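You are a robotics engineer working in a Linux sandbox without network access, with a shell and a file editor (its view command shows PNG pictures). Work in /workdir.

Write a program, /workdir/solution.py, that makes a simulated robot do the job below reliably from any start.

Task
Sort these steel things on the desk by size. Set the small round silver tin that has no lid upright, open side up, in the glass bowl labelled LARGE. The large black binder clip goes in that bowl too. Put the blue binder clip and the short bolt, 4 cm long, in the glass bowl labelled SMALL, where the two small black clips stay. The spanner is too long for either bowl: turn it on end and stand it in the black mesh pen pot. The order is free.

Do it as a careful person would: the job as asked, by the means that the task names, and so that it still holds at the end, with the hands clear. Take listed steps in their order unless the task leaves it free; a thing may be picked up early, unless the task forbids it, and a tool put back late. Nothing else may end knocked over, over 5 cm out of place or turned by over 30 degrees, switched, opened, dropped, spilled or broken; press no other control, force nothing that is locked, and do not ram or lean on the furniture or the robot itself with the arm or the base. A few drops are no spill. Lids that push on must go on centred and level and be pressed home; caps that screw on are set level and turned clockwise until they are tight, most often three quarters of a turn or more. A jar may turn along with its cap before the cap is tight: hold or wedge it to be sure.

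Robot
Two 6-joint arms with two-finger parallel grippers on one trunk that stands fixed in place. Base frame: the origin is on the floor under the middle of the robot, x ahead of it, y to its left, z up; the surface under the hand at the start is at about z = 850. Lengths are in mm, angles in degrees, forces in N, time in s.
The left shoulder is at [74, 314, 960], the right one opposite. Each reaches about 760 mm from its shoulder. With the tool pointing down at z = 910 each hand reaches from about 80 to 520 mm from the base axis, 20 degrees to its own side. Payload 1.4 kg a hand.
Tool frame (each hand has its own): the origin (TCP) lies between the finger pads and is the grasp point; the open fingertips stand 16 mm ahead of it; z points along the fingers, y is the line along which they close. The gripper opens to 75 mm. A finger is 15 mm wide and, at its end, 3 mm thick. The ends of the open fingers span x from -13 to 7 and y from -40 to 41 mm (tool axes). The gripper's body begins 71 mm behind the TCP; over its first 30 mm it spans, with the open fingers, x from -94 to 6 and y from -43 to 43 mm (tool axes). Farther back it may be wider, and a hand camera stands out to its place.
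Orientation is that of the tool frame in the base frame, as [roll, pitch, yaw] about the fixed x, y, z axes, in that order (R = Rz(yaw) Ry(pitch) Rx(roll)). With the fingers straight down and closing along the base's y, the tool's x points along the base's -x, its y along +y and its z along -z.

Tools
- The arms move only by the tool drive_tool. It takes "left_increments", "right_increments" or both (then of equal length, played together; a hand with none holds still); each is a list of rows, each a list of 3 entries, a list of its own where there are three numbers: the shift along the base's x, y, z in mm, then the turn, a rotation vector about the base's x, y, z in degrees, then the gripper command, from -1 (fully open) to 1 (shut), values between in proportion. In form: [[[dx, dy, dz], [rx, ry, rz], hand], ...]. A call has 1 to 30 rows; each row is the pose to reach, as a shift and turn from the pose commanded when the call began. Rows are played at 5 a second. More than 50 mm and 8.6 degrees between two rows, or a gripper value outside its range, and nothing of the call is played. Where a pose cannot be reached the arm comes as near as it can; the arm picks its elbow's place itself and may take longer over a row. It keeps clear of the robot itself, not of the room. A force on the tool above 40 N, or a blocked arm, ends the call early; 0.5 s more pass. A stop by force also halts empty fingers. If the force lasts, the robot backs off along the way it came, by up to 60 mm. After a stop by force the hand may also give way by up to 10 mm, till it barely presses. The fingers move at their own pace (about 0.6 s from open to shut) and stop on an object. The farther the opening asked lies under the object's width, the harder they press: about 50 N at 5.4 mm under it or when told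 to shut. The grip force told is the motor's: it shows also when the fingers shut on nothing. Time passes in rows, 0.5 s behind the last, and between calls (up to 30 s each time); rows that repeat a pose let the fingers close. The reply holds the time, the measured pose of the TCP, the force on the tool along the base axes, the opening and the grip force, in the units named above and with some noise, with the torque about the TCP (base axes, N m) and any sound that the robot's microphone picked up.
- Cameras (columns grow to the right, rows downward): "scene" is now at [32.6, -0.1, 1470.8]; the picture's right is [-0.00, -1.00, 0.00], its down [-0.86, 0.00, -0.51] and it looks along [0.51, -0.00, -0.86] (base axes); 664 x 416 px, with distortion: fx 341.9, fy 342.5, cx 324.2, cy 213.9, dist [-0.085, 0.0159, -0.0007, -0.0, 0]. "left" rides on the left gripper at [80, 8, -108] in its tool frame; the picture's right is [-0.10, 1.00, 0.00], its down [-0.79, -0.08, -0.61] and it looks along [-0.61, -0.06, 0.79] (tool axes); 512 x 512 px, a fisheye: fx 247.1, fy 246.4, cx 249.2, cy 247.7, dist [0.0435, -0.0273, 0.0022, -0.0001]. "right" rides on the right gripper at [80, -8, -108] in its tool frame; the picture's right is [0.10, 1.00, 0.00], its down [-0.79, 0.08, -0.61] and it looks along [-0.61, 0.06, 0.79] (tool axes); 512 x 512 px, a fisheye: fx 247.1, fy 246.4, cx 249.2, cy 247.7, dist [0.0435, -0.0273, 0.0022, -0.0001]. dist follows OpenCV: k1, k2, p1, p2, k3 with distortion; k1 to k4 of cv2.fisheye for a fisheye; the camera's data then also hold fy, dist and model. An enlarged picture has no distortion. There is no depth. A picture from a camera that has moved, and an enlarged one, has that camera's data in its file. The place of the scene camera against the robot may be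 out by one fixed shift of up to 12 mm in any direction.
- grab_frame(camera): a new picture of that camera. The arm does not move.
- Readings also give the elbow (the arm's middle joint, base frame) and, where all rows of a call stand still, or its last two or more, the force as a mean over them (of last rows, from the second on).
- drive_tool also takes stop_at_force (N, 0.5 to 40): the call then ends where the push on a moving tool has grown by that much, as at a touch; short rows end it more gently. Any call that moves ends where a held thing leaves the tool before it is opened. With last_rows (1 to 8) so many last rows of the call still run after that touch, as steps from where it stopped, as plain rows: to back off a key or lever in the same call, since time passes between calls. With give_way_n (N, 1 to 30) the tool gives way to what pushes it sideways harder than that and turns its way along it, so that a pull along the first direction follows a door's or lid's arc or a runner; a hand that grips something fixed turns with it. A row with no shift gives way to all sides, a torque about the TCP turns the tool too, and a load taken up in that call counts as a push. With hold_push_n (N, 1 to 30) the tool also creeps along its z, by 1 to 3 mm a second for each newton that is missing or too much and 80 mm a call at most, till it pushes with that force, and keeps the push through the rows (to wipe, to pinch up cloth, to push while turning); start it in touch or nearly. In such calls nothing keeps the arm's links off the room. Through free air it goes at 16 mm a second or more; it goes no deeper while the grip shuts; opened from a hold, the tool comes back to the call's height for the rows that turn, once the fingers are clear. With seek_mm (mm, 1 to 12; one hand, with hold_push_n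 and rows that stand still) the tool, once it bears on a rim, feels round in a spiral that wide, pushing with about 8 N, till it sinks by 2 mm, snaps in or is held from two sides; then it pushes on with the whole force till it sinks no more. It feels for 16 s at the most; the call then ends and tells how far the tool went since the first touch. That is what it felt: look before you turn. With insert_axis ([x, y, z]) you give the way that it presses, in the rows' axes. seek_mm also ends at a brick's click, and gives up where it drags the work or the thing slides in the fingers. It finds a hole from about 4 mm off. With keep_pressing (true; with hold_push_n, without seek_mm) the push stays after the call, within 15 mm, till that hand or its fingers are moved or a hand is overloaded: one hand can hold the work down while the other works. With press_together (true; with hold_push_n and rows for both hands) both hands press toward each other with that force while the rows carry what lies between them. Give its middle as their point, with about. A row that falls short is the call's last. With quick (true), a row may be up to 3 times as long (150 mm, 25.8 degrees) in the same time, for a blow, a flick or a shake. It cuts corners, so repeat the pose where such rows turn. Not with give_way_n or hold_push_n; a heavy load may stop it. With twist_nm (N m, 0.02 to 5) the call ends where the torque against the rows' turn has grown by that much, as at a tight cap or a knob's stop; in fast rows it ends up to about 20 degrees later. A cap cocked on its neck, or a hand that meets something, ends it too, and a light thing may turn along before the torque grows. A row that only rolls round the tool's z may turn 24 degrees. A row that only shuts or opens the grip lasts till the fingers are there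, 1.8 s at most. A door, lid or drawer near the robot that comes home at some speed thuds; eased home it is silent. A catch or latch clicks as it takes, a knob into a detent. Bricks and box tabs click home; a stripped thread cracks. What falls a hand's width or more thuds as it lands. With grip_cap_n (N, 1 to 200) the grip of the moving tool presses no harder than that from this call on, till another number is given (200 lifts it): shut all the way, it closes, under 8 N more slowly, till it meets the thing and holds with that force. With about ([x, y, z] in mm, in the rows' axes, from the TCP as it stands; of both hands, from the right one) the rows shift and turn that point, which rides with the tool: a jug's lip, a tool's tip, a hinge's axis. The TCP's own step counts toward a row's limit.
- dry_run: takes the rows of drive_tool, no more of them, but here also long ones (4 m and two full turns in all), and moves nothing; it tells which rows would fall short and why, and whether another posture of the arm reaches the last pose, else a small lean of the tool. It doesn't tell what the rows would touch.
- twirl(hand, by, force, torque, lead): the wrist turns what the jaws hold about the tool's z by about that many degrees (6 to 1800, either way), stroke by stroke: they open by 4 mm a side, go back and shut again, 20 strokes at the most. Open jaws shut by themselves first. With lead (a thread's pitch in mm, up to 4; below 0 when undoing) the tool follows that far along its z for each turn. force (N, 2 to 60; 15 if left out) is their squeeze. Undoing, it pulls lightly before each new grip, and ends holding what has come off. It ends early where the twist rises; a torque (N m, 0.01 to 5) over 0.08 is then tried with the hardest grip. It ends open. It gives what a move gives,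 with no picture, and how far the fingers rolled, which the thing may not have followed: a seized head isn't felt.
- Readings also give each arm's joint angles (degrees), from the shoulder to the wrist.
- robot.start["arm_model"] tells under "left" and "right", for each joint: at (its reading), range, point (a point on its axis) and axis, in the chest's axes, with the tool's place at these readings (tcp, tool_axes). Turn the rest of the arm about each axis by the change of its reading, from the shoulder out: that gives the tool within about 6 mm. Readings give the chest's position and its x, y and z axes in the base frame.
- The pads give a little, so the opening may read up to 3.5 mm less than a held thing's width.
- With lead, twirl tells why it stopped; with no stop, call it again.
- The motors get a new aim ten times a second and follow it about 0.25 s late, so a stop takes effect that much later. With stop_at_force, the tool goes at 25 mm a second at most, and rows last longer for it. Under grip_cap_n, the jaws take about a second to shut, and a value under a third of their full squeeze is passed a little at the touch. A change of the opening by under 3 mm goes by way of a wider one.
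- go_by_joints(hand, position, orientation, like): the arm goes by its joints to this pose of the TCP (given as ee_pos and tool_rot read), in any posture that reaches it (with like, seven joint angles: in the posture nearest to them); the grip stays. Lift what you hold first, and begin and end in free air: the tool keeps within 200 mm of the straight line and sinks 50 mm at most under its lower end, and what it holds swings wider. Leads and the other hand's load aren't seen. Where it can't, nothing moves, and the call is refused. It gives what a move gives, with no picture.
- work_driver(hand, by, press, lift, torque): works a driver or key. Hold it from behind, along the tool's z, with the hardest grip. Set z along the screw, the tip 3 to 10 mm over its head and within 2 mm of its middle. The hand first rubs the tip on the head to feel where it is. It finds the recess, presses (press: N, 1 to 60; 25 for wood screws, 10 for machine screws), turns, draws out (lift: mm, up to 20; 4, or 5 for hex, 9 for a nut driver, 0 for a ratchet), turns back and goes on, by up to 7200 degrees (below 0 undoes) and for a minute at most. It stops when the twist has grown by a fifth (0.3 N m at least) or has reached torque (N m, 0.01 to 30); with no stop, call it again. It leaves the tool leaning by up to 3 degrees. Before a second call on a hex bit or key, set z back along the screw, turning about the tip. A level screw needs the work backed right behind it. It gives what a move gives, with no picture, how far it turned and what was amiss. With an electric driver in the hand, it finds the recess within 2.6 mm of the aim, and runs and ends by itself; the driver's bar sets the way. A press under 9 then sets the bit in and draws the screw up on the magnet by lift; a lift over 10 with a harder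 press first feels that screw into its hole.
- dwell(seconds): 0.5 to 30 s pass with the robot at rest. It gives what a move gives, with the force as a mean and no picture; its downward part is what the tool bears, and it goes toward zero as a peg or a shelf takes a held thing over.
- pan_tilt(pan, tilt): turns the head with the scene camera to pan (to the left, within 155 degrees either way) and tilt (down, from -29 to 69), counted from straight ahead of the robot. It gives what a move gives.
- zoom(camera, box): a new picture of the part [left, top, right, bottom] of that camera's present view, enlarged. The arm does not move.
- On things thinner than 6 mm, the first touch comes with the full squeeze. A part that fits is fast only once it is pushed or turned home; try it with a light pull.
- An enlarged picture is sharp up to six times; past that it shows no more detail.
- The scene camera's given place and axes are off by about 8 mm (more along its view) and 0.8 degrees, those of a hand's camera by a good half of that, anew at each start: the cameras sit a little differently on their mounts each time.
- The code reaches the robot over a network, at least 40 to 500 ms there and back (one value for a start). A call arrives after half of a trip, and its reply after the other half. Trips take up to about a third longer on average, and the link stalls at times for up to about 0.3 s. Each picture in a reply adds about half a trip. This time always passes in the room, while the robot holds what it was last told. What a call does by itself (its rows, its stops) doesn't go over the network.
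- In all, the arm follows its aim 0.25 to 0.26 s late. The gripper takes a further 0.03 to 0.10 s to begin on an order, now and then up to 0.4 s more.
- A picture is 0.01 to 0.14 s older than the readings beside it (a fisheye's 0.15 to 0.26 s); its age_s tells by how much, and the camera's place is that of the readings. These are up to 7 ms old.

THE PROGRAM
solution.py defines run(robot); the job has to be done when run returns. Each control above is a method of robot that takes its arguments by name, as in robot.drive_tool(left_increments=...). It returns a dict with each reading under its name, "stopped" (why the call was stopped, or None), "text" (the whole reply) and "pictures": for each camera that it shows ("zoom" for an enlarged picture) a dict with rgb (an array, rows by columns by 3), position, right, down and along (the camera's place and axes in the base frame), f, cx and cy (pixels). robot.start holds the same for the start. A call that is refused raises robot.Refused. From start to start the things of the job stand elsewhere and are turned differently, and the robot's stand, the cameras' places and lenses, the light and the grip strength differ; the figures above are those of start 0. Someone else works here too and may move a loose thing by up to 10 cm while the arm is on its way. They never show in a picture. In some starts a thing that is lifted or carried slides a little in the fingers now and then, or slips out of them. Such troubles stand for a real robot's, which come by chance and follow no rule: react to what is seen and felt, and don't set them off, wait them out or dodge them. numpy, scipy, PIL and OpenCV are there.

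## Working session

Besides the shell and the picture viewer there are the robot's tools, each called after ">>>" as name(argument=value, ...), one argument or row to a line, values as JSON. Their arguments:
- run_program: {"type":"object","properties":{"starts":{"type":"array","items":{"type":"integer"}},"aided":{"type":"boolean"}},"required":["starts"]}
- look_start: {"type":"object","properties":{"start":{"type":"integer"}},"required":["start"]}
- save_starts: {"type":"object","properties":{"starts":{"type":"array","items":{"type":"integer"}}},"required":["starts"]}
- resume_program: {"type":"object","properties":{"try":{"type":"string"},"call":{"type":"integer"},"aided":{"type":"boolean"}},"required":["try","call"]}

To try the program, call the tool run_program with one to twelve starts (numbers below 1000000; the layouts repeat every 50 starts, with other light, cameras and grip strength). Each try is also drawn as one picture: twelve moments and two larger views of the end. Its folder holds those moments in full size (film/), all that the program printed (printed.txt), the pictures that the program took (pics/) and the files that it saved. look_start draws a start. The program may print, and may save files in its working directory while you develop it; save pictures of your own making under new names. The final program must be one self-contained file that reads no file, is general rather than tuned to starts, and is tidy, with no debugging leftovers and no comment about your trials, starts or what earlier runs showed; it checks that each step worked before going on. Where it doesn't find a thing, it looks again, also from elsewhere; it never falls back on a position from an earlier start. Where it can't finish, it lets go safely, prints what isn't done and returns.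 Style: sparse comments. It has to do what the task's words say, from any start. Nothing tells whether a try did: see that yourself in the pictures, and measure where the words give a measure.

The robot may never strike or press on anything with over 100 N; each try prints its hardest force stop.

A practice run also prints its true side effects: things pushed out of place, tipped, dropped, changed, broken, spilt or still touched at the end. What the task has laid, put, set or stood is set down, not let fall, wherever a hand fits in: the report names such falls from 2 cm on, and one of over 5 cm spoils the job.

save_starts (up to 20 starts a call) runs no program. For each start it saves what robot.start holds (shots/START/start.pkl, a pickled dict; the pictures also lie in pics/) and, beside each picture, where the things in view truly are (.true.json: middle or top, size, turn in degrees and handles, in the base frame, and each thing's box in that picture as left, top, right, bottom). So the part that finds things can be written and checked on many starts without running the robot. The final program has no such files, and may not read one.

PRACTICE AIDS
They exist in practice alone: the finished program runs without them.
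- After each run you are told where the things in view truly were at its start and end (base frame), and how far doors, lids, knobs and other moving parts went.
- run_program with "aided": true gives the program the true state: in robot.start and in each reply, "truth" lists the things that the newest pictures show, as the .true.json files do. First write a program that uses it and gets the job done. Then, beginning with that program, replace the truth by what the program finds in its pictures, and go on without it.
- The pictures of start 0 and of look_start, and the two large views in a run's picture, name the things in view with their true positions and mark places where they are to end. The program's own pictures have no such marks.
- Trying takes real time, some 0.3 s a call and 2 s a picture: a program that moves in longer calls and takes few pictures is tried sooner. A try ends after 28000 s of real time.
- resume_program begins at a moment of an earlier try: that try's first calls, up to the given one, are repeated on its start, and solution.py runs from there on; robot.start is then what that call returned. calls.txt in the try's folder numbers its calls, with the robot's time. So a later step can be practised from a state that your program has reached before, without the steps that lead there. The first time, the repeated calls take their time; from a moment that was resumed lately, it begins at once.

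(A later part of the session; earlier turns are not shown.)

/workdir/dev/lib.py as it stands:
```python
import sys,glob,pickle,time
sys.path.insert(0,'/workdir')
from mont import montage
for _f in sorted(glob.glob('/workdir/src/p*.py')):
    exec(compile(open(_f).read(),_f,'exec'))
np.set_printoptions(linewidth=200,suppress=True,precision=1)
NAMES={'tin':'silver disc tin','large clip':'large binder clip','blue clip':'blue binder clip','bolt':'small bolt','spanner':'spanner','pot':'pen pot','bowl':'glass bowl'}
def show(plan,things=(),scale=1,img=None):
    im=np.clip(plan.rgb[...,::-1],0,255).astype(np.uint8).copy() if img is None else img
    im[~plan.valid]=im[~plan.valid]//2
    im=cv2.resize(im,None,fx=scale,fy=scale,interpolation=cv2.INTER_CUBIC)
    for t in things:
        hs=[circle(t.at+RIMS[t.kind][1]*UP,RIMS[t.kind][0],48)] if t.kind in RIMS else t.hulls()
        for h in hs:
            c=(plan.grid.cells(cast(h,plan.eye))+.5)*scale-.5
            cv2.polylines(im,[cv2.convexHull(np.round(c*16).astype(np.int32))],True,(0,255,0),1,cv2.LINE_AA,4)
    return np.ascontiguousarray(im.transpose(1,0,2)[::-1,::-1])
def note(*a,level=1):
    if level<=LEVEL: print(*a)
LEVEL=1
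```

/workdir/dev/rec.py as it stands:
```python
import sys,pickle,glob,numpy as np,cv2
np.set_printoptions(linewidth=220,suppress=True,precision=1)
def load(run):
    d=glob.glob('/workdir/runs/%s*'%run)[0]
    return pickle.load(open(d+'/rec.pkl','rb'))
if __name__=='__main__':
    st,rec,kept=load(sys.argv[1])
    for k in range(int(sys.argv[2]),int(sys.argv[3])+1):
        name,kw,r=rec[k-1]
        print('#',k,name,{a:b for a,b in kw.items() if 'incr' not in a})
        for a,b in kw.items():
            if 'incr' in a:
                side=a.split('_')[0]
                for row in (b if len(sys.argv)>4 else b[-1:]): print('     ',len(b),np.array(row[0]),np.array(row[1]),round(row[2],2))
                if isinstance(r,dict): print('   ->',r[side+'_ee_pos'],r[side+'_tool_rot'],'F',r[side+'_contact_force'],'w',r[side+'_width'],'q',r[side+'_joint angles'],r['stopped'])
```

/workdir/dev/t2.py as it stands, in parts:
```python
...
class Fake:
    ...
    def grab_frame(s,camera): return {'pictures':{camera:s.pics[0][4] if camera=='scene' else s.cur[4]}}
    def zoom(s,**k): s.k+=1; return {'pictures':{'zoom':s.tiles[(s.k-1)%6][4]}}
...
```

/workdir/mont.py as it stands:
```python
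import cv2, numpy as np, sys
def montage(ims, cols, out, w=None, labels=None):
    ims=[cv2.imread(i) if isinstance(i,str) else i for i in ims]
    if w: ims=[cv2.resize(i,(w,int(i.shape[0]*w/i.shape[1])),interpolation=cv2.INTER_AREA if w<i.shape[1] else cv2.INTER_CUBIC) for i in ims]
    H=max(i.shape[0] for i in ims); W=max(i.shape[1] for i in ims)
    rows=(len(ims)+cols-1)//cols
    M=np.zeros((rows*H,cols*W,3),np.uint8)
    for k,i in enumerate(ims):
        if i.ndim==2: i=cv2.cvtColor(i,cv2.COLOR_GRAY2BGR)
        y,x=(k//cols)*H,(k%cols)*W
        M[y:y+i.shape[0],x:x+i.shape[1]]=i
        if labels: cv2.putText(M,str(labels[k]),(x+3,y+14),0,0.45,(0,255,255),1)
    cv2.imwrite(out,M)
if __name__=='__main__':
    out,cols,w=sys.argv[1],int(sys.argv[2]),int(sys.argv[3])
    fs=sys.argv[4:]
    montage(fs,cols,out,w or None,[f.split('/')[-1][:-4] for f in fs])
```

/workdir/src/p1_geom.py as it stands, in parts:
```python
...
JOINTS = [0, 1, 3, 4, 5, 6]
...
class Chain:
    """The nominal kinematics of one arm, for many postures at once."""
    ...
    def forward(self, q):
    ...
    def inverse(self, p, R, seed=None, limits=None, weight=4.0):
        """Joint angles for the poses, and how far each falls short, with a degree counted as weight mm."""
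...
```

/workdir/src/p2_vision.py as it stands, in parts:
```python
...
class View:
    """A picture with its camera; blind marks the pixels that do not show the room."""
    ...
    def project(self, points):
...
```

```bash
cd /workdir; cat > dev/t5.py <<'E'
import sys; sys.path.insert(0,'dev')
from rec import *
from scipy.spatial.transform import Rotation as Rt
st,rec,kept=load(sys.argv[1])
side=sys.argv[2]; a,b=int(sys.argv[3]),int(sys.argv[4])
print(np.array(st['arm_model'][side]['range']).tolist())
p=np.array(st[side+'_ee_pos']); R=Rt.from_euler('xyz',st[side+'_tool_rot'],degrees=True)
for k,(name,kw,r) in enumerate(rec,1):
    if not isinstance(r,dict) or side+'_ee_pos' not in r: continue
    rows=kw.get(side+'_increments')
    mp=np.array(r[side+'_ee_pos']); mR=Rt.from_euler('xyz',r[side+'_tool_rot'],degrees=True)
    if rows:
        p=p+rows[-1][0]; R=Rt.from_rotvec(rows[-1][1],degrees=True)*R
    if a<=k<=b and (rows or name=='dwell'): print(k,name,len(rows or []),'cmd',p,'meas-cmd',mp-p,(mR*R.inv()).as_rotvec(degrees=True),'q',np.array(r[side+'_joint angles']),r['clock'],[x for x in r if x not in st and x not in('text','stopped','pictures','truth')])
    if rows and r['stopped']: p,R=mp,mR
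E
python3 dev/t5.py 007 left 76 120 | cut -c1-230; python3 - <<'E'
import sys; sys.path.insert(0,'/workdir/dev')
from rec import *
st,rec,kept=load('007')
print(rec[97][2]['text'][:1500])
E
```

```text
[[-148.0, 173.0], [-88.0, 118.0], [0.0, 0.0], [2.0, 175.0], [-88.0, 88.0], [2.0, 178.0], [-118.0, 118.0]]
77 dwell 0 cmd [ 282.8  514.2 1020.2] meas-cmd [-0.3  0.3 -1.4] [-0.2  0.5 -0.4] q [-43.6   1.7   0.   93.6  66.8  90.9   0.8] 146.7 ['left_mean force', 'right_mean force']
81 drive_tool 1 cmd [ 282.8  514.2 1020.2] meas-cmd [-0.1  0.1 -1.4] [-0.2  0.4  0. ] q [-43.6   1.7   0.   93.6  66.8  90.9   1.1] 156.8 ['left_mean force', 'right_mean force', "left joints allow a turn about the tool's z of"]
82 drive_tool 22 cmd [ 505.1  291.2 1021.1] meas-cmd [3.9 2.3 3.4] [ 0.6 -1.4  0.5] q [ -2.2  33.6   0.   50.5  85.3  67.2 -89.9] 161.9 ["left joints allow a turn about the tool's z of"]
83 drive_tool 9 cmd [502.2 290.  916.3] meas-cmd [-1.   1.6 -5.4] [0.3 0.8 0.3] q [ -2.3  38.1   0.   68.7  72.4  66.4 -92.7] 164.3 ["left joints allow a turn about the tool's z of"]
84 dwell 0 cmd [502.2 290.  916.3] meas-cmd [-1.1  1.6 -5.5] [0.3 0.8 0.3] q [ -2.3  38.1   0.   68.7  72.4  66.4 -92.7] 165.4 ['left_mean force', 'right_mean force']
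86 drive_tool 1 cmd [508.7 292.1 916.8] meas-cmd [-3.  -0.1 -3.5] [-0.   1.   0.4] q [ -2.3  38.1   0.   68.2  71.9  66.5 -92.9] 166.9 ["left joints allow a turn about the tool's z of"]
87 drive_tool 1 cmd [510.5 293.9 916.9] meas-cmd [-1.8 -1.  -1. ] [-0.   0.4  0.2] q [ -2.3  38.1   0.   67.6  71.9  66.7 -93.2] 167.8 ["left joints allow a turn about the tool's z of"]
88 drive_tool 2 cmd [509.3 294.8 901.7] meas-cmd [ 1.4 -0.5  5.8] [-0.  -0.6  0.1] q [ -2.5  38.2   0.   69.4  69.5  66.7 -93.3] 169.0 ["left joints allow a turn about the tool's z of"]
89 drive_tool 2 cmd [505.7 294.2 886.5] meas-cmd [ 1.9 -0.7  6.6] [-0.  -0.6 -0. ] q [ -2.4  38.9   0.   71.3  67.9  66.7 -93.3] 170.1 ["left joints allow a turn about the tool's z of"]
90 drive_tool 2 cmd [505.3 294.4 879.5] meas-cmd [ 2.4 -0.9  6.7] [-0.  -0.7 -0.1] q [ -2.4  38.9   0.   72.9  66.2  66.7 -93.3] 171.2 ["left joints allow a turn about the tool's z of"]
91 drive_tool 1 cmd [504.8 294.7 876.6] meas-cmd [ 0.8 -0.9  4.7] [-0.1 -0.5 -0.3] q [ -2.5  39.    0.   73.9  65.4  66.7 -93.3] 172.0 ["left joints allow a turn about the tool's z of"]
92 drive_tool 1 cmd [506.4 294.6 874.6] meas-cmd [-0.8 -0.5  4.2] [-0.2 -0.  -0.2] q [ -2.5  39.3   0.   73.9  65.2  66.7 -93.2] 172.8 ["left joints allow a turn about the tool's z of"]
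93 drive_tool 1 cmd [508.  294.3 872.8] meas-cmd [1.1 0.1 3.6] [ 0.  -0.4 -0.1] q [ -2.4  39.4   0.   74.4  63.8  66.9 -93. ] 173.7 ["left joints allow a turn about the tool's z of"]
94 drive_tool 1 cmd [506.1 293.6 871.5] meas-cmd [ 1.6 -0.   3.9] [ 0.2 -0.4 -0.1] q [ -2.4  39.4   0.   74.6  63.9  66.9 -93. ] 174.6 ["left joints allow a turn about the tool's z of"]
95 drive_tool 4 cmd [506.1 293.6 871.5] meas-cmd [ 0.9 -0.3  3.2] [ 0.2 -0.3  0. ] q [ -2.3  39.4   0.   74.7  63.9  66.9 -93. ] 177.4 ['left_mean force', 'right_mean force', "left joints allow a turn about the tool's z of"]
96 drive_tool 6 cmd [507.2 293.3 904.7] meas-cmd [-1.  -0.  -6.2] [-0.1  0.8 -0. ] q [ -2.3  39.2   0.   69.6  70.   66.9 -93. ] 179.3 ["left joints allow a turn about the tool's z of"]
97 drive_tool 7 cmd [506.7 293.3 955.2] meas-cmd [-0.1 -0.2  3.5] [ 0.1 -0.5 -0.1] q [ -2.3  39.1   0.   56.   83.   66.9 -93. ] 181.5 ["left joints allow a turn about the tool's z of"]
98 drive_tool 10 cmd [550.1 115.2 959. ] meas-cmd [ 37.3 -11.   12.9] [-3.  -9.2 -0.3] q [ 17.8  59.4   0.   19.6  77.   67.7 -70.6] 184.2 ["left joints allow a turn about the tool's z of"]
99 dwell 0 cmd [550.1 115.2 959. ] meas-cmd [32.1 -9.1 -1. ] [-2.3 -6.8 -0.3] q [ 17.8  59.4   0.   22.2  76.9  67.7 -70.6] 185.3 ['left_mean force', 'right_mean force']
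101 drive_tool 6 cmd [550.5 110.2 965.3] meas-cmd [ 28.6  -5.4 -28.7] [-1.1 -3.1 -0. ] q [ 18.1  63.3   0.   18.8  79.2  67.9 -69.9] 187.5 ["left joints allow a turn about the tool's z of", 'stops so far', 'stopped in row 5 (left 
102 dwell 0 cmd [579.1 104.8 936.6] meas-cmd [ 5.  -1.7 11.4] [-0.7 -2.2  0. ] q [ 18.1  63.3   0.   16.6  79.2  67.9 -69.9] 188.6 ['left_mean force', 'right_mean force', 'stops so far']
103 drive_tool 1 cmd [579.2 104.8 942.7] meas-cmd [ 7.3 -2.5 14.1] [-0.9 -3.  -0.1] q [ 18.1  61.5   0.   18.5  77.5  67.9 -69.8] 189.5 ["left joints allow a turn about the tool's z of", 'stops so far']
104 drive_tool 2 cmd [576.6 105.6 952.6] meas-cmd [ 3.7 -0.7 -7.7] [ 0.  -0.1  0. ] q [ 18.   62.8   0.   18.1  79.3  67.9 -69.4] 190.5 ["left joints allow a turn about the tool's z of", 'stops so far']
105 drive_tool 2 cmd [580.1 103.9 967. ] meas-cmd [ 4.  -1.8  0.5] [-0.4 -1.2  0.2] q [ 18.2  58.9   0.   21.3  76.4  67.9 -69.3] 191.6 ["left joints allow a turn about the tool's z of", 'stops so far']
106 drive_tool 7 cmd [ 584.2  102.1 1009.4] meas-cmd [ -6.7   2.7 -26.4] [1.5 4.3 0. ] q [ 18.2  58.5   0.   18.2  79.6  68.1 -68.2] 193.7 ["left joints allow a turn about the tool's z of", 'stops so far']
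107 drive_tool 28 cmd [ 322.1  504.3 1021.7] meas-cmd [ 0.3 -1.5  9.3] [ 0.9  0.5 -0.8] q [-37.    6.4   0.   85.9  69.1  90.4  -3.6] 199.9 ["left joints allow a turn about the tool's z of", 'stops so far']
108 drive_tool 3 cmd [ 289.8  511.5 1016.8] meas-cmd [ 1.2 -1.5  9.6] [ 0.7  0.8 -0.7] q [-41.3   2.5   0.   91.   68.5  92.3   1.9] 201.2 ["left joints allow a turn about the tool's z of", 'stops so far']
115 drive_tool 26 cmd [555.1 115.  960.2] meas-cmd [ 0.2  2.9 15.1] [ 0.1 -1.6  0.8] q [ 18.6  49.    0.   37.1  69.7  75.6 -38.9] 216.3 ["left joints allow a turn about the tool's z of", 'stops so far']
116 dwell 0 cmd [555.1 115.  960.2] meas-cmd [ 0.2  2.9 15.3] [ 0.1 -1.6  0.7] q [ 18.6  49.    0.   37.   69.7  75.6 -38.9] 217.4 ['left_mean force', 'right_mean force', 'stops so far']
118 drive_tool 9 cmd [554.1 111.5 960.5] meas-cmd [13.8 -2.1 18.3] [-0.8 -5.   0.6] q [ 18.9  57.4   0.   20.6  76.7  75.  -39.3] 220.6 ["left joints allow a turn about the tool's z of", 'stops so far']
119 drive_tool 3 cmd [540.4 116.5 960.9] meas-cmd [ 17.3  -4.7 -13.2] [ 0.  -2.6  0.2] q [ 18.9  61.7   0.   18.2  80.6  74.8 -39.3] 221.9 ["left joints allow a turn about the tool's z of", 'stops so far']
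120 drive_tool 11 cmd [536.1 119.3 959.7] meas-cmd [ 0.2 -1.1  7. ] [ 0.5 -0.6 -0. ] q [ 19.   48.9   0.   38.2  73.2  74.7 -39.2] 224.7 ["left joints allow a turn about the tool's z of", 'stops so far']
clock: 184.2
left_ee_pos: [587.4, 104.2, 971.9]
left_tool_rot: [162.4, 27.6, 82.4]
left_contact_force: [-6.9, 1.4, -4.4]
left_torque: [-0.41, -1.2, -0.05]
left_width: 39.1
left_grasp_force: 22.4
left_joint angles: [17.8, 59.4, 0.0, 19.6, 77.0, 67.7, -70.6]
left_elbow: [295.1, 224.0, 1094.9]
right_ee_pos: [278.7, -521.2, 1016.2]
right_tool_rot: [-179.2, 15.6, 137.2]
right_contact_force: [1.7, -1.1, 1.0]
right_torque: [0.03, -0.03, 0.05]
right_width: 75.1
right_grasp_force: 0.0
right_joint angles: [-44.9, 4.2, 0.0, 91.3, 68.9, 90.2, -2.1]
right_elbow: [88.0, -327.8, 1223.0]
left joints allow a turn about the tool's z of: [40.0, 0.0]
chest position: [0.1, 0.0, 960.1]
chest axes: [[1.0, 0.0, 0.0], [0.0, 1.0, 0.0], [0.0, 0.0, 1.0]]
head pan, tilt: [-0.1, 53.1]
```

```bash
cd /workdir; cat > dev/t5.py <<'E'
import sys; sys.path.insert(0,'dev')
from lib import *
from rec import load
Rt=Rotation
st,rec,kept=load(sys.argv[1])
side=sys.argv[2]; a,b=int(sys.argv[3]),int(sys.argv[4])
ch=Chain(st['arm_model'][side],np.array(st['chest position']))
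p=np.array(st[side+'_ee_pos']); R=Rt.from_euler('xyz',st[side+'_tool_rot'],degrees=True)
q=np.array(st[side+'_joint angles'])[JOINTS]; t=0
for k,(name,kw,r) in enumerate(rec,1):
    if not isinstance(r,dict) or side+'_ee_pos' not in r: continue
    rows=kw.get(side+'_increments')
    mp=np.array(r[side+'_ee_pos']); mR=Rt.from_euler('xyz',r[side+'_tool_rot'],degrees=True)
    mq=np.array(r[side+'_joint angles'])[JOINTS]
    if rows:
        for row in rows:
            pp=p+row[0]; RR=Rt.from_rotvec(row[1],degrees=True)*R
            q,sh=ch.inverse(pp,RR.as_matrix(),q); q=q[0]
            if a<=k<=b and len(sys.argv)>5: print('      ',q,sh)
        p,R=pp,RR
    if a<=k<=b and (rows or name=='dwell'): print(k,name[:5],len(rows or []),'dt %.1f'%(r['clock']-t),'cmd',p,'d',mp-p,'aim',q,'q-aim',mq-q,'fk-meas',ch.forward(mq)[0][0]-mp)
    t=r['clock']
    if rows and r['stopped']: p,R=mp,mR; q=mq
E
python3 dev/t5.py 007 left 97 106 x| cut -c1-230;python3 dev/t5.py 007 left 115 131 | cut -c1-230
```

```text
       [ -2.3  39.1  69.6  70.   66.9 -92.9] [0.]
       [ -2.3  39.   67.8  72.   66.9 -92.9] [0.]
       [ -2.3  38.9  64.9  74.9  66.9 -92.9] [0.]
       [ -2.3  39.   62.   77.7  66.9 -92.9] [0.]
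       [ -2.3  39.3  59.1  80.4  66.9 -92.9] [0.]
       [ -2.3  39.5  57.   82.2  66.9 -92.9] [0.]
       [ -2.3  39.7  55.8  83.2  66.9 -92.9] [0.]
97 drive 7 dt 2.2 cmd [506.7 293.3 955.2] d [-0.1 -0.2  3.5] aim [ -2.3  39.7  55.8  83.2  66.9 -92.9] q-aim [ 0.  -0.6  0.2 -0.2  0.  -0.1] fk-meas [0.4 0.1 0.2]
       [ -1.3  40.7  54.1  83.3  66.9 -91.8] [0.]
       [  0.5  42.3  51.   83.5  67.  -89.7] [0.]
       [  3.1  44.7  46.7  83.8  67.1 -86.9] [0.]
       [  5.6  47.1  42.4  84.1  67.3 -84.1] [0.]
       [  8.1  49.5  38.1  84.4  67.4 -81.3] [0.]
       [ 10.5  51.8  33.9  84.7  67.5 -78.5] [0.]
       [ 13.   54.   29.8  84.9  67.6 -75.8] [0.]
       [ 15.4  56.3  25.7  85.2  67.7 -73.1] [0.]
       [ 17.   57.9  22.8  85.4  67.8 -71.2] [0.]
       [ 18.   58.8  21.2  85.5  67.8 -70.1] [0.]
98 drive 10 dt 2.7 cmd [550.1 115.2 959. ] d [ 37.3 -11.   12.9] aim [ 18.   58.8  21.2  85.5  67.8 -70.1] q-aim [-0.2  0.6 -1.6 -8.5 -0.1 -0.5] fk-meas [ 0.2  0.5 -0.4]
99 dwell 0 dt 1.1 cmd [550.1 115.2 959. ] d [32.1 -9.1 -1. ] aim [ 18.   58.8  21.2  85.5  67.8 -70.1] q-aim [-0.2  0.6  1.  -8.6 -0.1 -0.5] fk-meas [ 0.2  0.3 -0.5]
       [ 18.1  58.9  20.8  86.4  67.9 -70. ] [0.]
       [ 18.1  59.2  20.   87.5  67.9 -69.9] [0.]
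       [ 18.3  59.6  18.9  87.5  67.9 -69.8] [0.]
       [ 18.4  60.   17.8  87.4  68.  -69.6] [0.]
       [ 18.5  60.2  17.1  87.4  68.  -69.5] [0.]
       [ 18.5  60.4  16.7  87.4  68.  -69.4] [0.]
101 drive 6 dt 2.2 cmd [550.5 110.2 965.3] d [ 28.6  -5.4 -28.7] aim [ 18.5  60.4  16.7  87.4  68.  -69.4] q-aim [-0.4  2.9  2.1 -8.2 -0.1 -0.5] fk-meas [ 0.1  0.  -0.5]
102 dwell 0 dt 1.1 cmd [579.1 104.8 936.6] d [ 5.  -1.7 11.4] aim [ 18.1  63.3  18.8  79.2  67.9 -69.9] q-aim [ 0.   0.  -2.2  0.   0.   0. ] fk-meas [ 0.1  0.1 -0.3]
       [ 18.1  63.1  17.9  79.7  67.8 -69.8] [0.]
103 drive 1 dt 0.9 cmd [579.2 104.8 942.7] d [ 7.3 -2.5 14.1] aim [ 18.1  63.1  17.9  79.7  67.8 -69.8] q-aim [ 0.  -1.6  0.6 -2.2  0.1 -0. ] fk-meas [ 0.3  0.  -0.1]
       [ 18.1  62.8  17.2  80.4  67.8 -69.5] [0.]
       [ 18.1  62.6  16.5  81.1  67.8 -69.3] [0.]
104 drive 2 dt 1.0 cmd [576.6 105.6 952.6] d [ 3.7 -0.7 -7.7] aim [ 18.1  62.6  16.5  81.1  67.8 -69.3] q-aim [-0.1  0.2  1.6 -1.8  0.1 -0.1] fk-meas [ 0.2  0.4 -0.7]
       [ 18.1  62.   16.2  80.9  67.8 -69.5] [0.]
       [ 18.1  61.5  15.8  80.6  67.8 -69.6] [0.]
105 drive 2 dt 1.1 cmd [580.1 103.9 967. ] d [ 4.  -1.8  0.5] aim [ 18.1  61.5  15.8  80.6  67.8 -69.6] q-aim [ 0.1 -2.6  5.5 -4.2  0.1  0.3] fk-meas [ 0.1 -0.1 -0. ]
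       [ 18.1  61.   16.8  79.8  67.8 -69.5] [0.]
       [ 18.2  60.   18.8  78.3  67.9 -69.5] [0.]
       [ 18.2  58.7  21.6  76.3  67.9 -69.3] [0.]
       [ 18.2  56.8  22.9  75.4  67.9 -69. ] [0.]
       [ 18.2  56.5  20.5  76.5  68.  -68.6] [0.]
       [ 18.2  56.   19.5  76.8  68.  -68.3] [0.]
       [ 18.2  55.7  18.9  77.   68.  -68.2] [0.]
106 drive 7 dt 2.1 cmd [ 584.2  102.1 1009.4] d [ -6.7   2.7 -26.4] aim [ 18.2  55.7  18.9  77.   68.  -68.2] q-aim [ 0.   2.8 -0.7  2.6  0.1 -0. ] fk-meas [ 0.  -0.3  0.1]
115 drive 26 dt 15.1 cmd [555.1 115.  960.2] d [ 0.2  2.9 15.1] aim [ 18.7  50.7  37.1  69.6  74.8 -39.3] q-aim [-0.1 -1.7  0.   0.1  0.8  0.4] fk-meas [ 0.1  0.  -0.3]
116 dwell 0 dt 1.1 cmd [555.1 115.  960.2] d [ 0.2  2.9 15.3] aim [ 18.7  50.7  37.1  69.6  74.8 -39.3] q-aim [-0.1 -1.7 -0.1  0.1  0.8  0.4] fk-meas [ 0.4 -0.1  0.1]
118 drive 9 dt 3.2 cmd [554.1 111.5 960.5] d [13.8 -2.1 18.3] aim [ 18.9  58.7  21.2  79.7  74.1 -39.5] q-aim [ 0.  -1.3 -0.6 -3.   0.9  0.2] fk-meas [-0.1 -0.2 -0.1]
119 drive 3 dt 1.3 cmd [540.4 116.5 960.9] d [ 17.3  -4.7 -13.2] aim [ 18.8  59.7  18.5  84.7  73.9 -39.4] q-aim [ 0.1  2.  -0.3 -4.1  0.9  0.1] fk-meas [0.  0.2 0.2]
120 drive 11 dt 2.8 cmd [536.1 119.3 959.7] d [ 0.2 -1.1  7. ] aim [ 18.6  48.2  41.1  71.4  73.9 -39.3] q-aim [ 0.4  0.7 -2.9  1.8  0.8  0.1] fk-meas [ 0.4 -0.3  0.1]
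121 drive 6 dt 1.9 cmd [554.2 115.6 961. ] d [-1.1 -1.5  5.7] aim [ 18.4  53.3  31.8  73.5  74.1 -39.3] q-aim [ 0.4 -0.3 -0.6  0.5  0.7  0.1] fk-meas [ 0.1  0.3 -0.5]
122 drive 6 dt 1.8 cmd [553.9 116.4 945.7] d [-1.4 -1.4  2.7] aim [ 18.4  50.7  40.2  67.7  74.3 -39.2] q-aim [ 0.4 -0.  -0.7  0.7  0.6  0. ] fk-meas [ 0.2 -0.1  0.4]
123 drive 6 dt 1.9 cmd [553.9 116.5 930.6] d [-1.8 -1.5  4.5] aim [ 18.4  48.8  47.3  62.1  74.2 -39.2] q-aim [ 0.4 -0.5 -0.2  0.5  0.7  0.1] fk-meas [ 0.2 -0.   0.2]
124 drive 2 dt 1.1 cmd [554.2 116.5 915.5] d [-2.3 -1.2  3.1] aim [ 18.4  48.6  51.   58.8  74.2 -39.3] q-aim [ 0.4 -0.8  0.7  0.   0.7  0.2] fk-meas [-0.3 -0.1  0.2]
125 drive 2 dt 1.0 cmd [554.7 116.3 901.8] d [-2.1 -0.6  2.8] aim [ 18.4  48.5  54.4  55.5  74.2 -39.4] q-aim [ 0.3 -0.5  0.2  0.3  0.6  0.2] fk-meas [ 0.  -0.1 -0.2]
126 drive 2 dt 1.1 cmd [554.3 115.7 896.6] d [-2.  -0.6  3.9] aim [ 18.5  48.2  56.1  53.9  74.3 -39.4] q-aim [ 0.3 -0.4 -0.3  0.7  0.8  0.2] fk-meas [0.6 0.4 0.3]
127 drive 1 dt 0.8 cmd [554.3 115.7 893.8] d [-1.4 -0.2  3.7] aim [ 18.4  48.2  56.8  53.2  74.1 -39.4] q-aim [ 0.4 -0.4 -0.3  0.6  0.9  0.2] fk-meas [ 0.3 -0.4  0.4]
128 drive 1 dt 0.9 cmd [553.6 115.3 891.8] d [-1.5 -0.2  4.7] aim [ 18.4  48.1  57.5  52.7  74.  -39.3] q-aim [ 0.4 -0.5 -0.4  0.7  1.   0.1] fk-meas [0.5 0.2 0.3]
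129 drive 1 dt 0.8 cmd [553.7 115.3 889.8] d [-1.7 -0.4  4.7] aim [ 18.4  48.2  57.7  52.3  73.9 -39.4] q-aim [ 0.4 -0.6 -0.1  0.7  1.1  0.2] fk-meas [ 0.1  0.5 -0. ]
130 drive 1 dt 0.9 cmd [553.9 115.5 887.8] d [-1.  -0.3  6.3] aim [ 18.3  48.3  58.   52.   73.8 -39.3] q-aim [ 0.5 -0.7 -0.3  0.6  1.2  0.1] fk-meas [ 0.4 -0.2  0.3]
131 drive 1 dt 0.8 cmd [553.2 115.5 885.8] d [-1.2 -0.6  4.8] aim [ 18.3  48.3  58.4  51.7  73.7 -39.2] q-aim [ 0.4 -0.7  0.2  0.2  0.8  0. ] fk-meas [ 0.2 -0.1 -0.3]
```

```bash
cd /workdir; grep -e '   lower' runs/007_start1/dev.txt | awk '$1>="#256" && $1<="#263"' | head; sed -n 255,266p runs/007_start1/calls.txt | cut -c1-150; cat > solution.py <<'E'
def run(robot):
    robot.zoom(camera="scene", box=[420,140,540,215])
    robot.grab_frame(camera="right")
E
python3 - <<'E'
import sys; sys.path.insert(0,'/workdir/dev')
from lib import *
from rec import load
st,rec,kept=load('007')
ch=Chain(st['arm_model']['left'],np.array(st['chest position']))
for e in (2,6,10,14,18,22,26,30,34,38,42):
    _,_,pv,_=ch.forward(np.array([0,40,e,60,90,0.]))
    print(e,np.linalg.norm(pv[0,3]-pv[0,1]).round(1),end='; ')
print()
v=View({**rec[2][2]['pictures']['scene'],'rgb':np.zeros((416,664,3),np.uint8)})
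print(v.project(np.array([545,-270,880.])))
print([ (t['name'],t.get('middle') or t.get('top')) for t in rec[260][2].get('truth',[])])
E
```

```text
#258           lower 15 16.1 [ 1.2  0.6 46.5] [-0.1 -0.3 -0.2]
#259           lower 15 19.0 [-1.3 -0.9 27.5] [-0.4  0.7 -0.2]
#260           lower 12.9 16.7 [-0.5  0.1 10.8] [-0.2  0.1  0.1]
#261           lower 2.9 0.3 [-0.3 -0.2 10.5] [-0.   0.1 -0.1]
#262           lower 2.0 -0.3 [ 0.6 -0.4 10.8] [ 0.  -0.1 -0.1]
255 470.6 s dwell
256 470.7 s grab_frame
257 472.1 s drive_tool
258 473.2 s drive_tool
259 474.5 s drive_tool
260 475.7 s drive_tool
261 476.6 s drive_tool
262 477.5 s drive_tool
263 478.9 s drive_tool
264 479.7 s drive_tool
265 480.6 s drive_tool
266 481.6 s drive_tool
2 513.5; 6 515.1; 10 516.0; 14 516.3; 18 515.9; 22 514.9; 26 513.3; 30 511.1; 34 508.2; 38 504.8; 42 500.7; Traceback (most recent call last):
  File "<stdin>", line 10, in <module>
KeyError: 'scene'
```

```bash
cd /workdir; python3 dev/t5.py 007 right 240 262 | cut -c1-200; python3 dev/t5.py 007 right 401 422 | cut -c1-200; python3 dev/t5.py 007 left 442 479 | cut -c1-200
```

```text
240 drive 2 dt 2.0 cmd [ 447.7 -287.6  910.9] d [ 2.7 -1.9  1.3] aim [ -0.4   3.4 124.   12.7  81.7 -11.7] q-aim [-0.5  0.2 -0.3 -0.2 -0.7 -1.2] fk-meas [-0.3 -0.4 -0.2]
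241 drive 2 dt 1.0 cmd [ 446.9 -288.1  895.8] d [ 2.8 -2.1  2.1] aim [ -0.3   4.7 126.3   9.1  82.3 -11.2] q-aim [-0.5  0.1 -0.5  0.  -0.9 -1.1] fk-meas [0.  0.3 0.6]
242 drive 2 dt 1.2 cmd [ 446.6 -287.9  880.7] d [ 2.3 -2.6  1.9] aim [ -0.2   6.5 128.2   5.5  82.5 -11.2] q-aim [-0.4  0.1 -0.5  0.2 -0.3 -0.9] fk-meas [ 0.2 -0.2  0. ]
243 drive 2 dt 1.0 cmd [ 447.1 -287.3  874.8] d [ 2.6 -1.5  2. ] aim [ -0.3   7.2 129.1   3.6  81.9 -11.5] q-aim [-0.3  0.1 -0.5  0.1 -0.2 -0.6] fk-meas [ 0.3 -0.4  0.4]
244 drive 1 dt 0.9 cmd [ 446.9 -288.5  872.2] d [ 2.5 -1.3  2.5] aim [ -0.5   7.5 129.4   3.2  81.9 -11.7] q-aim [-0.2 -0.  -0.4 -0.1 -0.2 -0.4] fk-meas [ 0.2 -0.1  0.1]
245 drive 1 dt 0.9 cmd [ 446.9 -288.7  870.2] d [ 2.7 -1.4  2.5] aim [ -0.5   7.9 129.4   2.9  81.9 -11.9] q-aim [-0.3  0.  -0.4 -0.  -0.3 -0.4] fk-meas [ 0.1 -0.4 -0. ]
246 drive 1 dt 0.8 cmd [ 446.7 -288.6  868.1] d [ 2.4 -0.8  2.2] aim [ -0.4   8.1 129.7   2.4  81.9 -12. ] q-aim [-0.2  0.1 -0.6  0.3 -0.2 -0.4] fk-meas [ 0.3 -0.1  0.3]
247 drive 1 dt 0.9 cmd [ 447.  -289.2  866. ] d [ 2.5 -0.9  2.9] aim [ -0.6   8.4 130.1   1.5  81.8 -11.9] q-aim [-0.1  0.1 -0.9  0.9 -0.1 -0.6] fk-meas [-0.1 -0.1 -0.2]
248 drive 1 dt 0.8 cmd [ 446.9 -289.1  864. ] d [ 2.6 -0.8  2.9] aim [ -0.6   8.5 130.7   0.6  81.8 -11.7] q-aim [-0.1  0.1 -0.9  0.8 -0.1 -0.7] fk-meas [-0.2 -0.2 -0.2]
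249 drive 1 dt 0.9 cmd [ 446.7 -289.1  861.9] d [ 2.8 -0.8  4.8] aim [ -0.6   8.8 130.8   0.2  81.7 -11.6] q-aim [-0.1 -0.2 -1.   1.2  0.  -0.8] fk-meas [-0.2 -0.2  0. ]
250 drive 1 dt 0.9 cmd [ 446.5 -289.2  859.8] d [ 3.1 -1.   6.7] aim [ -0.7   9.1 131.   -0.2  81.6 -11.6] q-aim [-0.2 -0.5 -1.1  1.4 -0.3 -0.8] fk-meas [-0.2 -0.1  0.2]
251 drive 4 dt 2.8 cmd [ 446.5 -289.2  859.8] d [5.3 0.9 6.8] aim [ -0.7   9.1 131.   -0.2  81.6 -11.6] q-aim [ 0.  -0.4 -0.5 -0.3 -0.5 -0.5] fk-meas [-0.2  0.1 -0.3]
252 drive 7 dt 2.1 cmd [ 451.9 -288.3  896.6] d [-1.5 -1.1 -9.5] aim [ -0.7   4.9 126.8   6.9  81.2 -12.1] q-aim [-0.2  1.2  0.6 -1.  -0.2 -0.4] fk-meas [ 0.4 -0.2  0.4]
253 drive 8 dt 2.5 cmd [ 450.6 -289.4  946.9] d [ 0.7 -0.4 -9.3] aim [ -0.9   0.8 118.5  20.1  81.  -12.5] q-aim [-0.1  1.4  0.1 -0.6 -0.3 -0.4] fk-meas [0.4 0.1 0.5]
254 drive 25 dt 5.6 cmd [ 537.3 -283.3  949.5] d [ 1.5 -1.8  1.8] aim [ 11.6  50.1  43.   86.9 132.5  90.3] q-aim [-0.4 -0.9  1.1 -1.6 -0.6 -1.6] fk-meas [-0.1  0.   0. ]
255 dwell 0 dt 1.2 cmd [ 537.3 -283.3  949.5] d [ 1.5 -1.8  1.8] aim [ 11.6  50.1  43.   86.9 132.5  90.3] q-aim [-0.4 -0.9  1.1 -1.6 -0.6 -1.6] fk-meas [-0.1  0.   0. ]
257 drive 2 dt 1.5 cmd [ 537.8 -280.9  949.6] d [ 0.3 -1.3  0.5] aim [ 12.2  50.6  42.4  87.5 133.3  91.7] q-aim [-0.4 -0.1 -0.3 -0.1 -0.7 -1.3] fk-meas [-0.2  0.1  0.6]
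258 drive 2 dt 1.1 cmd [ 536.9 -281.8  934.6] d [ 1.7 -0.7 -0.5] aim [ 12.1  50.7  45.7  85.1 133.4  92.2] q-aim [-0.3  0.  -0.1 -0.6 -0.5 -1. ] fk-meas [ 0.2 -0.2  0.2]
259 drive 3 dt 1.3 cmd [ 535.6 -282.4  919.6] d [ 0.6 -1.5 -4.5] aim [ 12.   50.   50.4  81.3 133.2  91.8] q-aim [-0.3  0.8 -0.5  0.  -0.3 -0.6] fk-meas [-0.  -0.2 -0.3]
260 drive 3 dt 1.2 cmd [ 536.9 -281.5  906.8] d [ 0.2 -1.4 -8.4] aim [ 12.   49.2  54.7  76.9 133.   91.6] q-aim [-0.2  0.8  0.3 -0.8 -0.1 -0.7] fk-meas [ 0.3 -0.1  0.2]
261 drive 1 dt 0.9 cmd [ 537.4 -281.6  903.9] d [-0.1 -1.6 -5.8] aim [ 11.9  49.3  55.1  76.3 132.7  91.7] q-aim [-0.2  0.7 -0.2 -0.2 -0.  -0.8] fk-meas [ 0.4 -0.   0.7]
262 drive 1 dt 0.9 cmd [ 537.6 -281.4  901.9] d [ 0.6 -2.  -3.5] aim [ 11.9  49.2  55.7  75.7 132.7  91.6] q-aim [-0.2  0.8 -0.8  0.3 -0.  -0.7] fk-meas [-0.1  0.2  0.4]
401 drive 1 dt 2.3 cmd [ 508.7 -126.5  907.9] d [0.2 0.1 1.9] aim [ 23.5  50.7  47.3  80.9  81.7 -90.7] q-aim [ 0.1 -0.3  0.1 -0.1  0.4 -0.4] fk-meas [0.4 0.1 0.2]
402 drive 1 dt 0.9 cmd [ 508.8 -129.   907.9] d [1.  0.2 1.7] aim [ 23.2  51.1  46.5  81.7  81.6 -90.9] q-aim [ 0.1 -0.  -0.4  0.2  0.4 -0.3] fk-meas [0.  0.3 0.4]
403 drive 3 dt 1.2 cmd [ 508.  -129.2  892.8] d [ 1.  -0.8 -0.9] aim [ 23.2  50.3  51.4  77.6  81.8 -90.9] q-aim [-0.   0.8 -1.2  0.8  0.2 -0.5] fk-meas [0.2 0.3 0.1]
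404 drive 2 dt 1.1 cmd [ 507.9 -128.1  881.2] d [ 1.1 -1.5 -6.4] aim [ 23.4  49.6  55.4  73.8  81.9 -90.8] q-aim [-0.2  1.4 -1.1  0.6  0.1 -0.5] fk-meas [ 0.  -0.2 -0. ]
405 drive 2 dt 1.2 cmd [ 508.  -127.4  879.2] d [ 0.5 -1.3 -7.6] aim [ 23.5  49.   57.   72.2  82.  -90.7] q-aim [-0.2  1.6 -1.2  0.8 -0.  -0.6] fk-meas [ 0.2 -0.3 -0.2]
406 drive 1 dt 0.8 cmd [ 508.6 -127.6  877.2] d [ 0.4 -1.4 -7.7] aim [ 23.5  48.8  57.8  71.3  82.1 -90.7] q-aim [-0.2  1.6 -1.3  0.9 -0.1 -0.6] fk-meas [0.2 0.2 0.4]
407 drive 1 dt 0.9 cmd [ 508.8 -127.5  875.2] d [ 0.  -1.7 -7. ] aim [ 23.6  48.9  58.   71.   82.3 -90.6] q-aim [-0.2  1.4 -0.9  0.7 -0.1 -0.7] fk-meas [-0.1  0.5 -0.1]
408 drive 1 dt 0.8 cmd [ 509.1 -127.2  873.3] d [-0.4 -1.7 -5. ] aim [ 23.5  49.1  58.1  70.8  82.1 -90.5] q-aim [-0.1  1.1 -0.9  0.8  0.1 -0.8] fk-meas [0.2 0.3 0.2]
409 drive 1 dt 0.9 cmd [ 509.5 -127.1  871.3] d [-0.8 -2.  -3.3] aim [ 23.4  49.5  57.9  70.7  81.9 -90.5] q-aim [-0.1  0.8 -0.8  0.9  0.2 -0.8] fk-meas [0.6 0.1 0.1]
410 drive 4 dt 2.6 cmd [ 509.5 -127.1  871.3] d [ 1.2 -1.4 -1.4] aim [ 23.4  49.5  57.9  70.7  81.9 -90.5] q-aim [-0.1  0.4 -0.5  0.4  0.3 -0.8] fk-meas [ 0.  -0.3  0.1]
411 drive 7 dt 2.1 cmd [ 510.6 -128.5  899.9] d [ 0.1 -1.4 -4.1] aim [ 23.3  49.8  50.9  77.7  82.2 -91.3] q-aim [-0.1  0.1  0.6 -0.5  0.  -0.4] fk-meas [0.1 0.3 0.2]
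412 drive 7 dt 2.3 cmd [ 510.7 -129.9  947.7] d [  1.1  -0.7 -11.1] aim [ 23.2  49.3  40.8  86.5  82.3 -91.6] q-aim [-0.1  1.3  0.2 -0.4  0.  -0.5] fk-meas [ 0.1  0.2 -0.1]
413 drive 14 dt 3.5 cmd [ 517.4 -267.5  947.4] d [ 1.1  1.6 -1.4] aim [  8.6  50.4  39.6  86.5  90.4 -53.4] q-aim [ 0.2  0.3 -0.4  0.2 -0.3 -1.2] fk-meas [-0.2  0.2  0.5]
414 dwell 0 dt 1.1 cmd [ 517.4 -267.5  947.4] d [ 1.2  1.6 -1.6] aim [  8.6  50.4  39.6  86.5  90.4 -53.4] q-aim [ 0.2  0.4 -0.4  0.1 -0.3 -1.2] fk-meas [ 0.1  0.3 -0.1]
416 drive 2 dt 1.6 cmd [ 515.  -269.6  947.1] d [ 0.4  2.  -1.3] aim [  8.5  50.   40.3  86.4  90.8 -52.2] q-aim [ 0.1  0.9 -1.3  0.9 -0.4 -1. ] fk-meas [ 0.3 -0.3  0.3]
417 drive 2 dt 1.1 cmd [ 516.1 -269.9  932.1] d [0.9 1.4 2.2] aim [  8.4  51.9  40.5  85.9  90.7 -52.2] q-aim [ 0.1 -0.1 -0.4  0.1 -0.3 -1. ] fk-meas [0.3 0.  0.1]
418 drive 2 dt 1.0 cmd [ 515.6 -269.3  917.1] d [1.5 1.  3.2] aim [  8.5  52.9  42.2  84.4  90.7 -52.2] q-aim [ 0.  -0.1 -0.6  0.3 -0.3 -1. ] fk-meas [ 0.  -0.2  0.1]
419 drive 3 dt 1.3 cmd [ 514.9 -268.9  902. ] d [ 0.6  0.1 -4.1] aim [  8.5  52.2  47.   80.5  90.6 -52.2] q-aim [-0.   0.6 -0.2 -0.1 -0.2 -1. ] fk-meas [0.6 0.1 0.1]
420 drive 2 dt 1.1 cmd [ 516.1 -268.   898.5] d [ 1.  -0.5 -6.1] aim [  8.6  51.2  49.6  78.1  90.6 -52.2] q-aim [-0.1  1.4 -1.3  0.7 -0.3 -0.9] fk-meas [-0.1  0.3  0.5]
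421 drive 2 dt 1.0 cmd [ 515.5 -267.4  896.5] d [ 0.6 -0.6 -8.6] aim [  8.6  50.2  51.7  76.4  90.5 -52.3] q-aim [-0.1  2.  -1.6  1.  -0.2 -0.8] fk-meas [ 0.  -0.3  0.3]
422 drive 2 dt 1.1 cmd [ 516.1 -267.3  894.6] d [ 0.7 -0.5 -8.4] aim [  8.6  49.6  53.1  75.   90.4 -52.4] q-aim [-0.   1.9 -1.3  0.8  0.  -0.7] fk-meas [-0.1  0.1 -0.1]
442 drive 2 dt 2.5 cmd [366.  -22.1 905.8] d [-1.2  1.2  5.6] aim [ 48.8  38.6  68.9  65.8  83.1 -61. ] q-aim [ 0.2 -0.6 -0.3  0.9  0.5 -0.3] fk-meas [ 0.2  0.4 -0.2]
443 drive 2 dt 1.1 cmd [366.8 -22.7 890.9] d [-0.2 -0.1  7.7] aim [ 48.8  38.7  72.1  62.   83.1 -60.7] q-aim [ 0.2 -0.8 -0.5  0.8  0.5 -0.2] fk-meas [0.  0.2 0.3]
444 drive 2 dt 1.1 cmd [365.7 -21.3 878.1] d [-1.1  0.1  8.6] aim [ 48.8  39.2  74.1  59.9  83.1 -60.8] q-aim [ 0.3 -1.2  0.1  0.4  0.5 -0.1] fk-meas [ 0.2 -0.4  0.1]
445 drive 1 dt 0.8 cmd [366.6 -21.6 872.3] d [ 0.2 -0.9 12.6] aim [ 48.7  39.8  74.4  59.1  83.2 -60.9] q-aim [ 0.3 -1.8  0.3  0.2  0.4 -0.1] fk-meas [-0.2  0.  -0.2]
446 drive 1 dt 0.9 cmd [365.4 -20.6 867.7] d [-0.4 -1.1 15.9] aim [ 48.8  40.5  74.3  59.4  83.2 -60.9] q-aim [ 0.2 -2.4  0.4  0.2  0.2 -0.1] fk-meas [ 0.2 -0.1  0.2]
447 drive 1 dt 0.9 cmd [365.9 -20.4 865.6] d [-1.  -1.1 13.4] aim [ 48.8  41.   73.9  59.6  83.4 -61. ] q-aim [ 0.3 -2.1  0.5  0.3  0.2 -0. ] fk-meas [-0.4  0.2  0.3]
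448 drive 1 dt 0.8 cmd [366.6 -20.4 863.7] d [-0.  -2.  15.4] aim [ 48.8  40.8  74.8  58.6  83.4 -61. ] q-aim [ 0.2 -1.9 -0.4  0.8  0.2 -0. ] fk-meas [-0.1  0.   0.3]
449 drive 1 dt 0.9 cmd [365.6 -19.5 861.7] d [-0.1 -2.6 15. ] aim [ 48.8  40.6  75.6  58.   83.5 -60.9] q-aim [ 0.2 -1.7 -0.6  0.9  0.1 -0.1] fk-meas [0.4 0.4 0.1]
450 drive 1 dt 0.8 cmd [365.6 -18.9 859.7] d [-0.2 -2.3 14.9] aim [ 48.8  40.6  76.1  57.4  83.5 -61. ] q-aim [ 0.2 -1.7 -0.7  1.1  0.1 -0. ] fk-meas [ 0.3 -0.3  0.4]
451 drive 1 dt 0.9 cmd [365.8 -19.2 857.8] d [-0.4 -2.1 14. ] aim [ 48.8  40.5  76.6  56.8  83.6 -61. ] q-aim [ 0.2 -1.6 -0.5  0.9  0.   0. ] fk-meas [ 0.2 -0.1  0.2]
452 drive 1 dt 0.8 cmd [365.9 -19.3 855.8] d [-0.4 -2.  15.9] aim [ 48.8  40.7  76.8  56.5  83.6 -61.1] q-aim [ 0.2 -1.8 -0.7  1.2  0.   0.1] fk-meas [ 0.1 -0.1  0.3]
453 drive 1 dt 0.9 cmd [365.9 -19.5 853.8] d [-0.6 -2.1 17.9] aim [ 48.8  40.9  77.   56.1  83.6 -61.2] q-aim [ 0.2 -2.1 -0.6  1.3 -0.1  0.1] fk-meas [ 0.1  0.1 -0.3]
454 drive 4 dt 1.6 cmd [365.9 -19.5 853.8] d [-1.  -2.  17.8] aim [ 48.8  40.9  77.   56.1  83.6 -61.2] q-aim [ 0.3 -2.1 -0.6  1.4  0.1  0.2] fk-meas [ 0.   0.2 -0.1]
455 drive 8 dt 2.3 cmd [365.  -21.6 901.6] d [-1.5  1.7 -0.4] aim [ 49.1  37.8  71.2  63.7  83.7 -61. ] q-aim [-0.  -0.2  0.4  0.2 -0.  -0.2] fk-meas [ 0.1  0.2 -0.2]
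456 drive 18 dt 4.4 cmd [ 363.5  -20.1 1122.1] d [ 5.6 -7.5  5.7] aim [ 49.7  28.9  36.7  86.5  85.2 -60.6] q-aim [ 0.   1.3 -2.7 -0.6 -0.1 -0.4] fk-meas [ 0.4  0.1 -0.2]
457 drive 25 dt 5.7 cmd [ 570.7  -20.6 1132.3] d [-0.3 -4.7 -6.5] aim [ 32.8  20.4  90.6 -21.2  92.7   0.6] q-aim [ 0.8  1.  -1.9  3.2  1.3 -0.9] fk-meas [ 0.4  0.2 -0.5]
458 drive 3 dt 1.2 cmd [ 570.4  -18.  1115.6] d [ 0.  -3.  -1.6] aim [ 32.4  20.7  95.1 -27.   92.    1. ] q-aim [ 0.8  0.5 -2.1  3.5  1.7 -0.9] fk-meas [ 0.1 -0.3 -0.4]
459 dwell 0 dt 1.1 cmd [ 570.4  -18.  1115.6] d [ 0.  -2.9 -1.7] aim [ 32.4  20.7  95.1 -27.   92.    1. ] q-aim [ 0.8  0.5 -2.1  3.5  1.8 -0.9] fk-meas [ 0.3 -0.2 -0.3]
461 drive 3 dt 1.6 cmd [ 569.9  -17.3 1100.8] d [-0.2 -1.3  3.6] aim [ 32.1  21.4  98.4 -31.8  91.    1.5] q-aim [ 0.7 -0.2 -2.   3.5  2.  -0.9] fk-meas [ 0.1 -0.1  0.4]
462 drive 2 dt 1.0 cmd [ 570.4  -19.  1086. ] d [-1.8 -0.6 10.6] aim [ 32.1  22.5  99.8 -33.9  90.7   1.5] q-aim [ 0.7 -0.9 -1.6  2.9  2.  -0.9] fk-meas [0.4 0.3 0.3]
463 drive 2 dt 1.1 cmd [ 571.9  -19.6 1071.1] d [-1.9 -0.9 10.1] aim [ 32.1  23.8 100.5 -34.8  90.7   1.5] q-aim [ 0.7 -1.  -1.5  2.9  2.  -0.8] fk-meas [0.5 0.2 0.6]
464 drive 2 dt 1.1 cmd [ 571.7  -19.2 1056.3] d [-2.5 -0.6  9.1] aim [ 32.1  24.9 102.5 -38.   90.8   1.4] q-aim [ 0.7 -1.2 -1.2  3.2  1.9 -0.7] fk-meas [0.3 0.1 0.2]
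465 drive 2 dt 1.4 cmd [ 572.2  -19.4 1041.5] d [-2.8 -1.4  9.3] aim [ 32.1  26.5 104.3 -41.7  90.9   1.2] q-aim [ 0.8 -1.3 -1.   2.8  1.8 -0.5] fk-meas [ 0.2 -0.1  0.3]
466 drive 2 dt 1.0 cmd [ 572.5  -18.6 1026.6] d [-1.9 -1.4  9.4] aim [ 32.   27.9 105.7 -44.2  90.9   1.1] q-aim [ 0.8 -1.2 -1.1  2.7  1.8 -0.4] fk-meas [ 0.1 -0.4  0.1]
467 drive 2 dt 1.1 cmd [ 571.5  -18.5 1011.7] d [-2.  -1.2  9.6] aim [ 32.1  29.4 107.1 -47.1  90.9   1. ] q-aim [ 0.7 -1.4 -0.8  2.7  1.8 -0.3] fk-meas [ 0.2 -0.1  0.1]
468 drive 2 dt 1.0 cmd [571.6 -18.7 998.9] d [-1.7 -1.9  9.8] aim [ 32.1  31.  108.  -49.5  90.9   0.9] q-aim [ 0.8 -1.4 -0.9  2.9  1.9 -0.5] fk-meas [ 0.1 -0.  -0.7]
469 drive 1 dt 0.9 cmd [571.4 -18.1 993.7] d [-1.7 -1.7 10.7] aim [ 32.   31.6 108.6 -50.8  90.7   1.1] q-aim [ 0.8 -1.6 -1.   3.2  2.1 -0.7] fk-meas [ 0.4  0.4 -0.2]
470 drive 1 dt 0.8 cmd [571.5 -18.4 991.1] d [-1.4 -1.  10.2] aim [ 32.   32.  108.7 -51.5  90.7   1.3] q-aim [ 0.8 -1.5 -0.8  2.7  2.1 -0.7] fk-meas [ 0.2 -0.3  0.5]
471 drive 1 dt 0.9 cmd [571.2 -19.1 989. ] d [-1.  -0.5 10.1] aim [ 32.   32.2 108.7 -51.3  90.6   1.3] q-aim [ 0.7 -1.5 -0.8  2.5  1.7 -0.7] fk-meas [ 0.1 -0.6  0.7]
472 drive 1 dt 0.9 cmd [570.8 -19.5 987. ] d [-0.8 -0.4 10.9] aim [ 32.2  32.5 108.9 -51.8  90.9   1.3] q-aim [ 0.5 -1.7 -0.9  3.   1.4 -0.7] fk-meas [ 0.1 -0.1  0.1]
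473 drive 1 dt 1.0 cmd [570.6 -19.7 985. ] d [-1.2 -0.1 11. ] aim [ 32.3  32.7 109.  -52.3  91.3   1.3] q-aim [ 0.6 -1.8 -0.8  3.4  1.5 -0.7] fk-meas [-0.2 -0.5 -0.1]
474 drive 1 dt 0.9 cmd [570.9 -19.9 983.1] d [-1.2 -0.2  9.8] aim [ 32.3  33.2 109.2 -53.2  91.2   1.3] q-aim [ 0.6 -1.7 -0.8  3.2  1.6 -0.6] fk-meas [-0.1 -0.6 -0.1]
475 drive 1 dt 0.8 cmd [571.  -19.8 981.1] d [-0.9 -0.2 11.1] aim [ 32.3  33.4 109.3 -53.5  91.2   1.3] q-aim [ 0.5 -1.7 -0.8  3.   1.6 -0.6] fk-meas [ 0.2  0.2 -0.1]
476 drive 1 dt 0.9 cmd [570.6 -19.8 979.1] d [-0.5 -0.1 12.8] aim [ 32.3  33.6 109.4 -53.5  91.    1.3] q-aim [ 0.5 -1.7 -0.7  2.1  1.8 -0.6] fk-meas [0.3 0.  0.4]
477 drive 1 dt 0.8 cmd [570.3 -20.  977. ] d [-0.6 -0.4 15.3] aim [ 32.2  33.6 109.2 -52.7  90.9   1.2] q-aim [ 0.7 -1.8 -0.5  1.4  1.9 -0.5] fk-meas [ 0.1 -0.3  0.6]
478 drive 1 dt 1.4 cmd [570.3 -20.  977. ] d [-0.2  0.1 15. ] aim [ 32.2  33.6 109.2 -52.7  90.9   1.2] q-aim [ 0.5 -1.7 -0.5  1.4  1.5 -0.5] fk-meas [ 0.2 -0.1 -0.1]
479 drive 1 dt 1.0 cmd [570.3 -20.  977. ] d [-0.5 -0.3 15. ] aim [ 32.2  33.6 109.2 -52.7  90.9   1.2] q-aim [ 0.6 -1.7 -0.5  1.4  1.5 -0.5] fk-meas [-0.  -0.6 -0.1]
```

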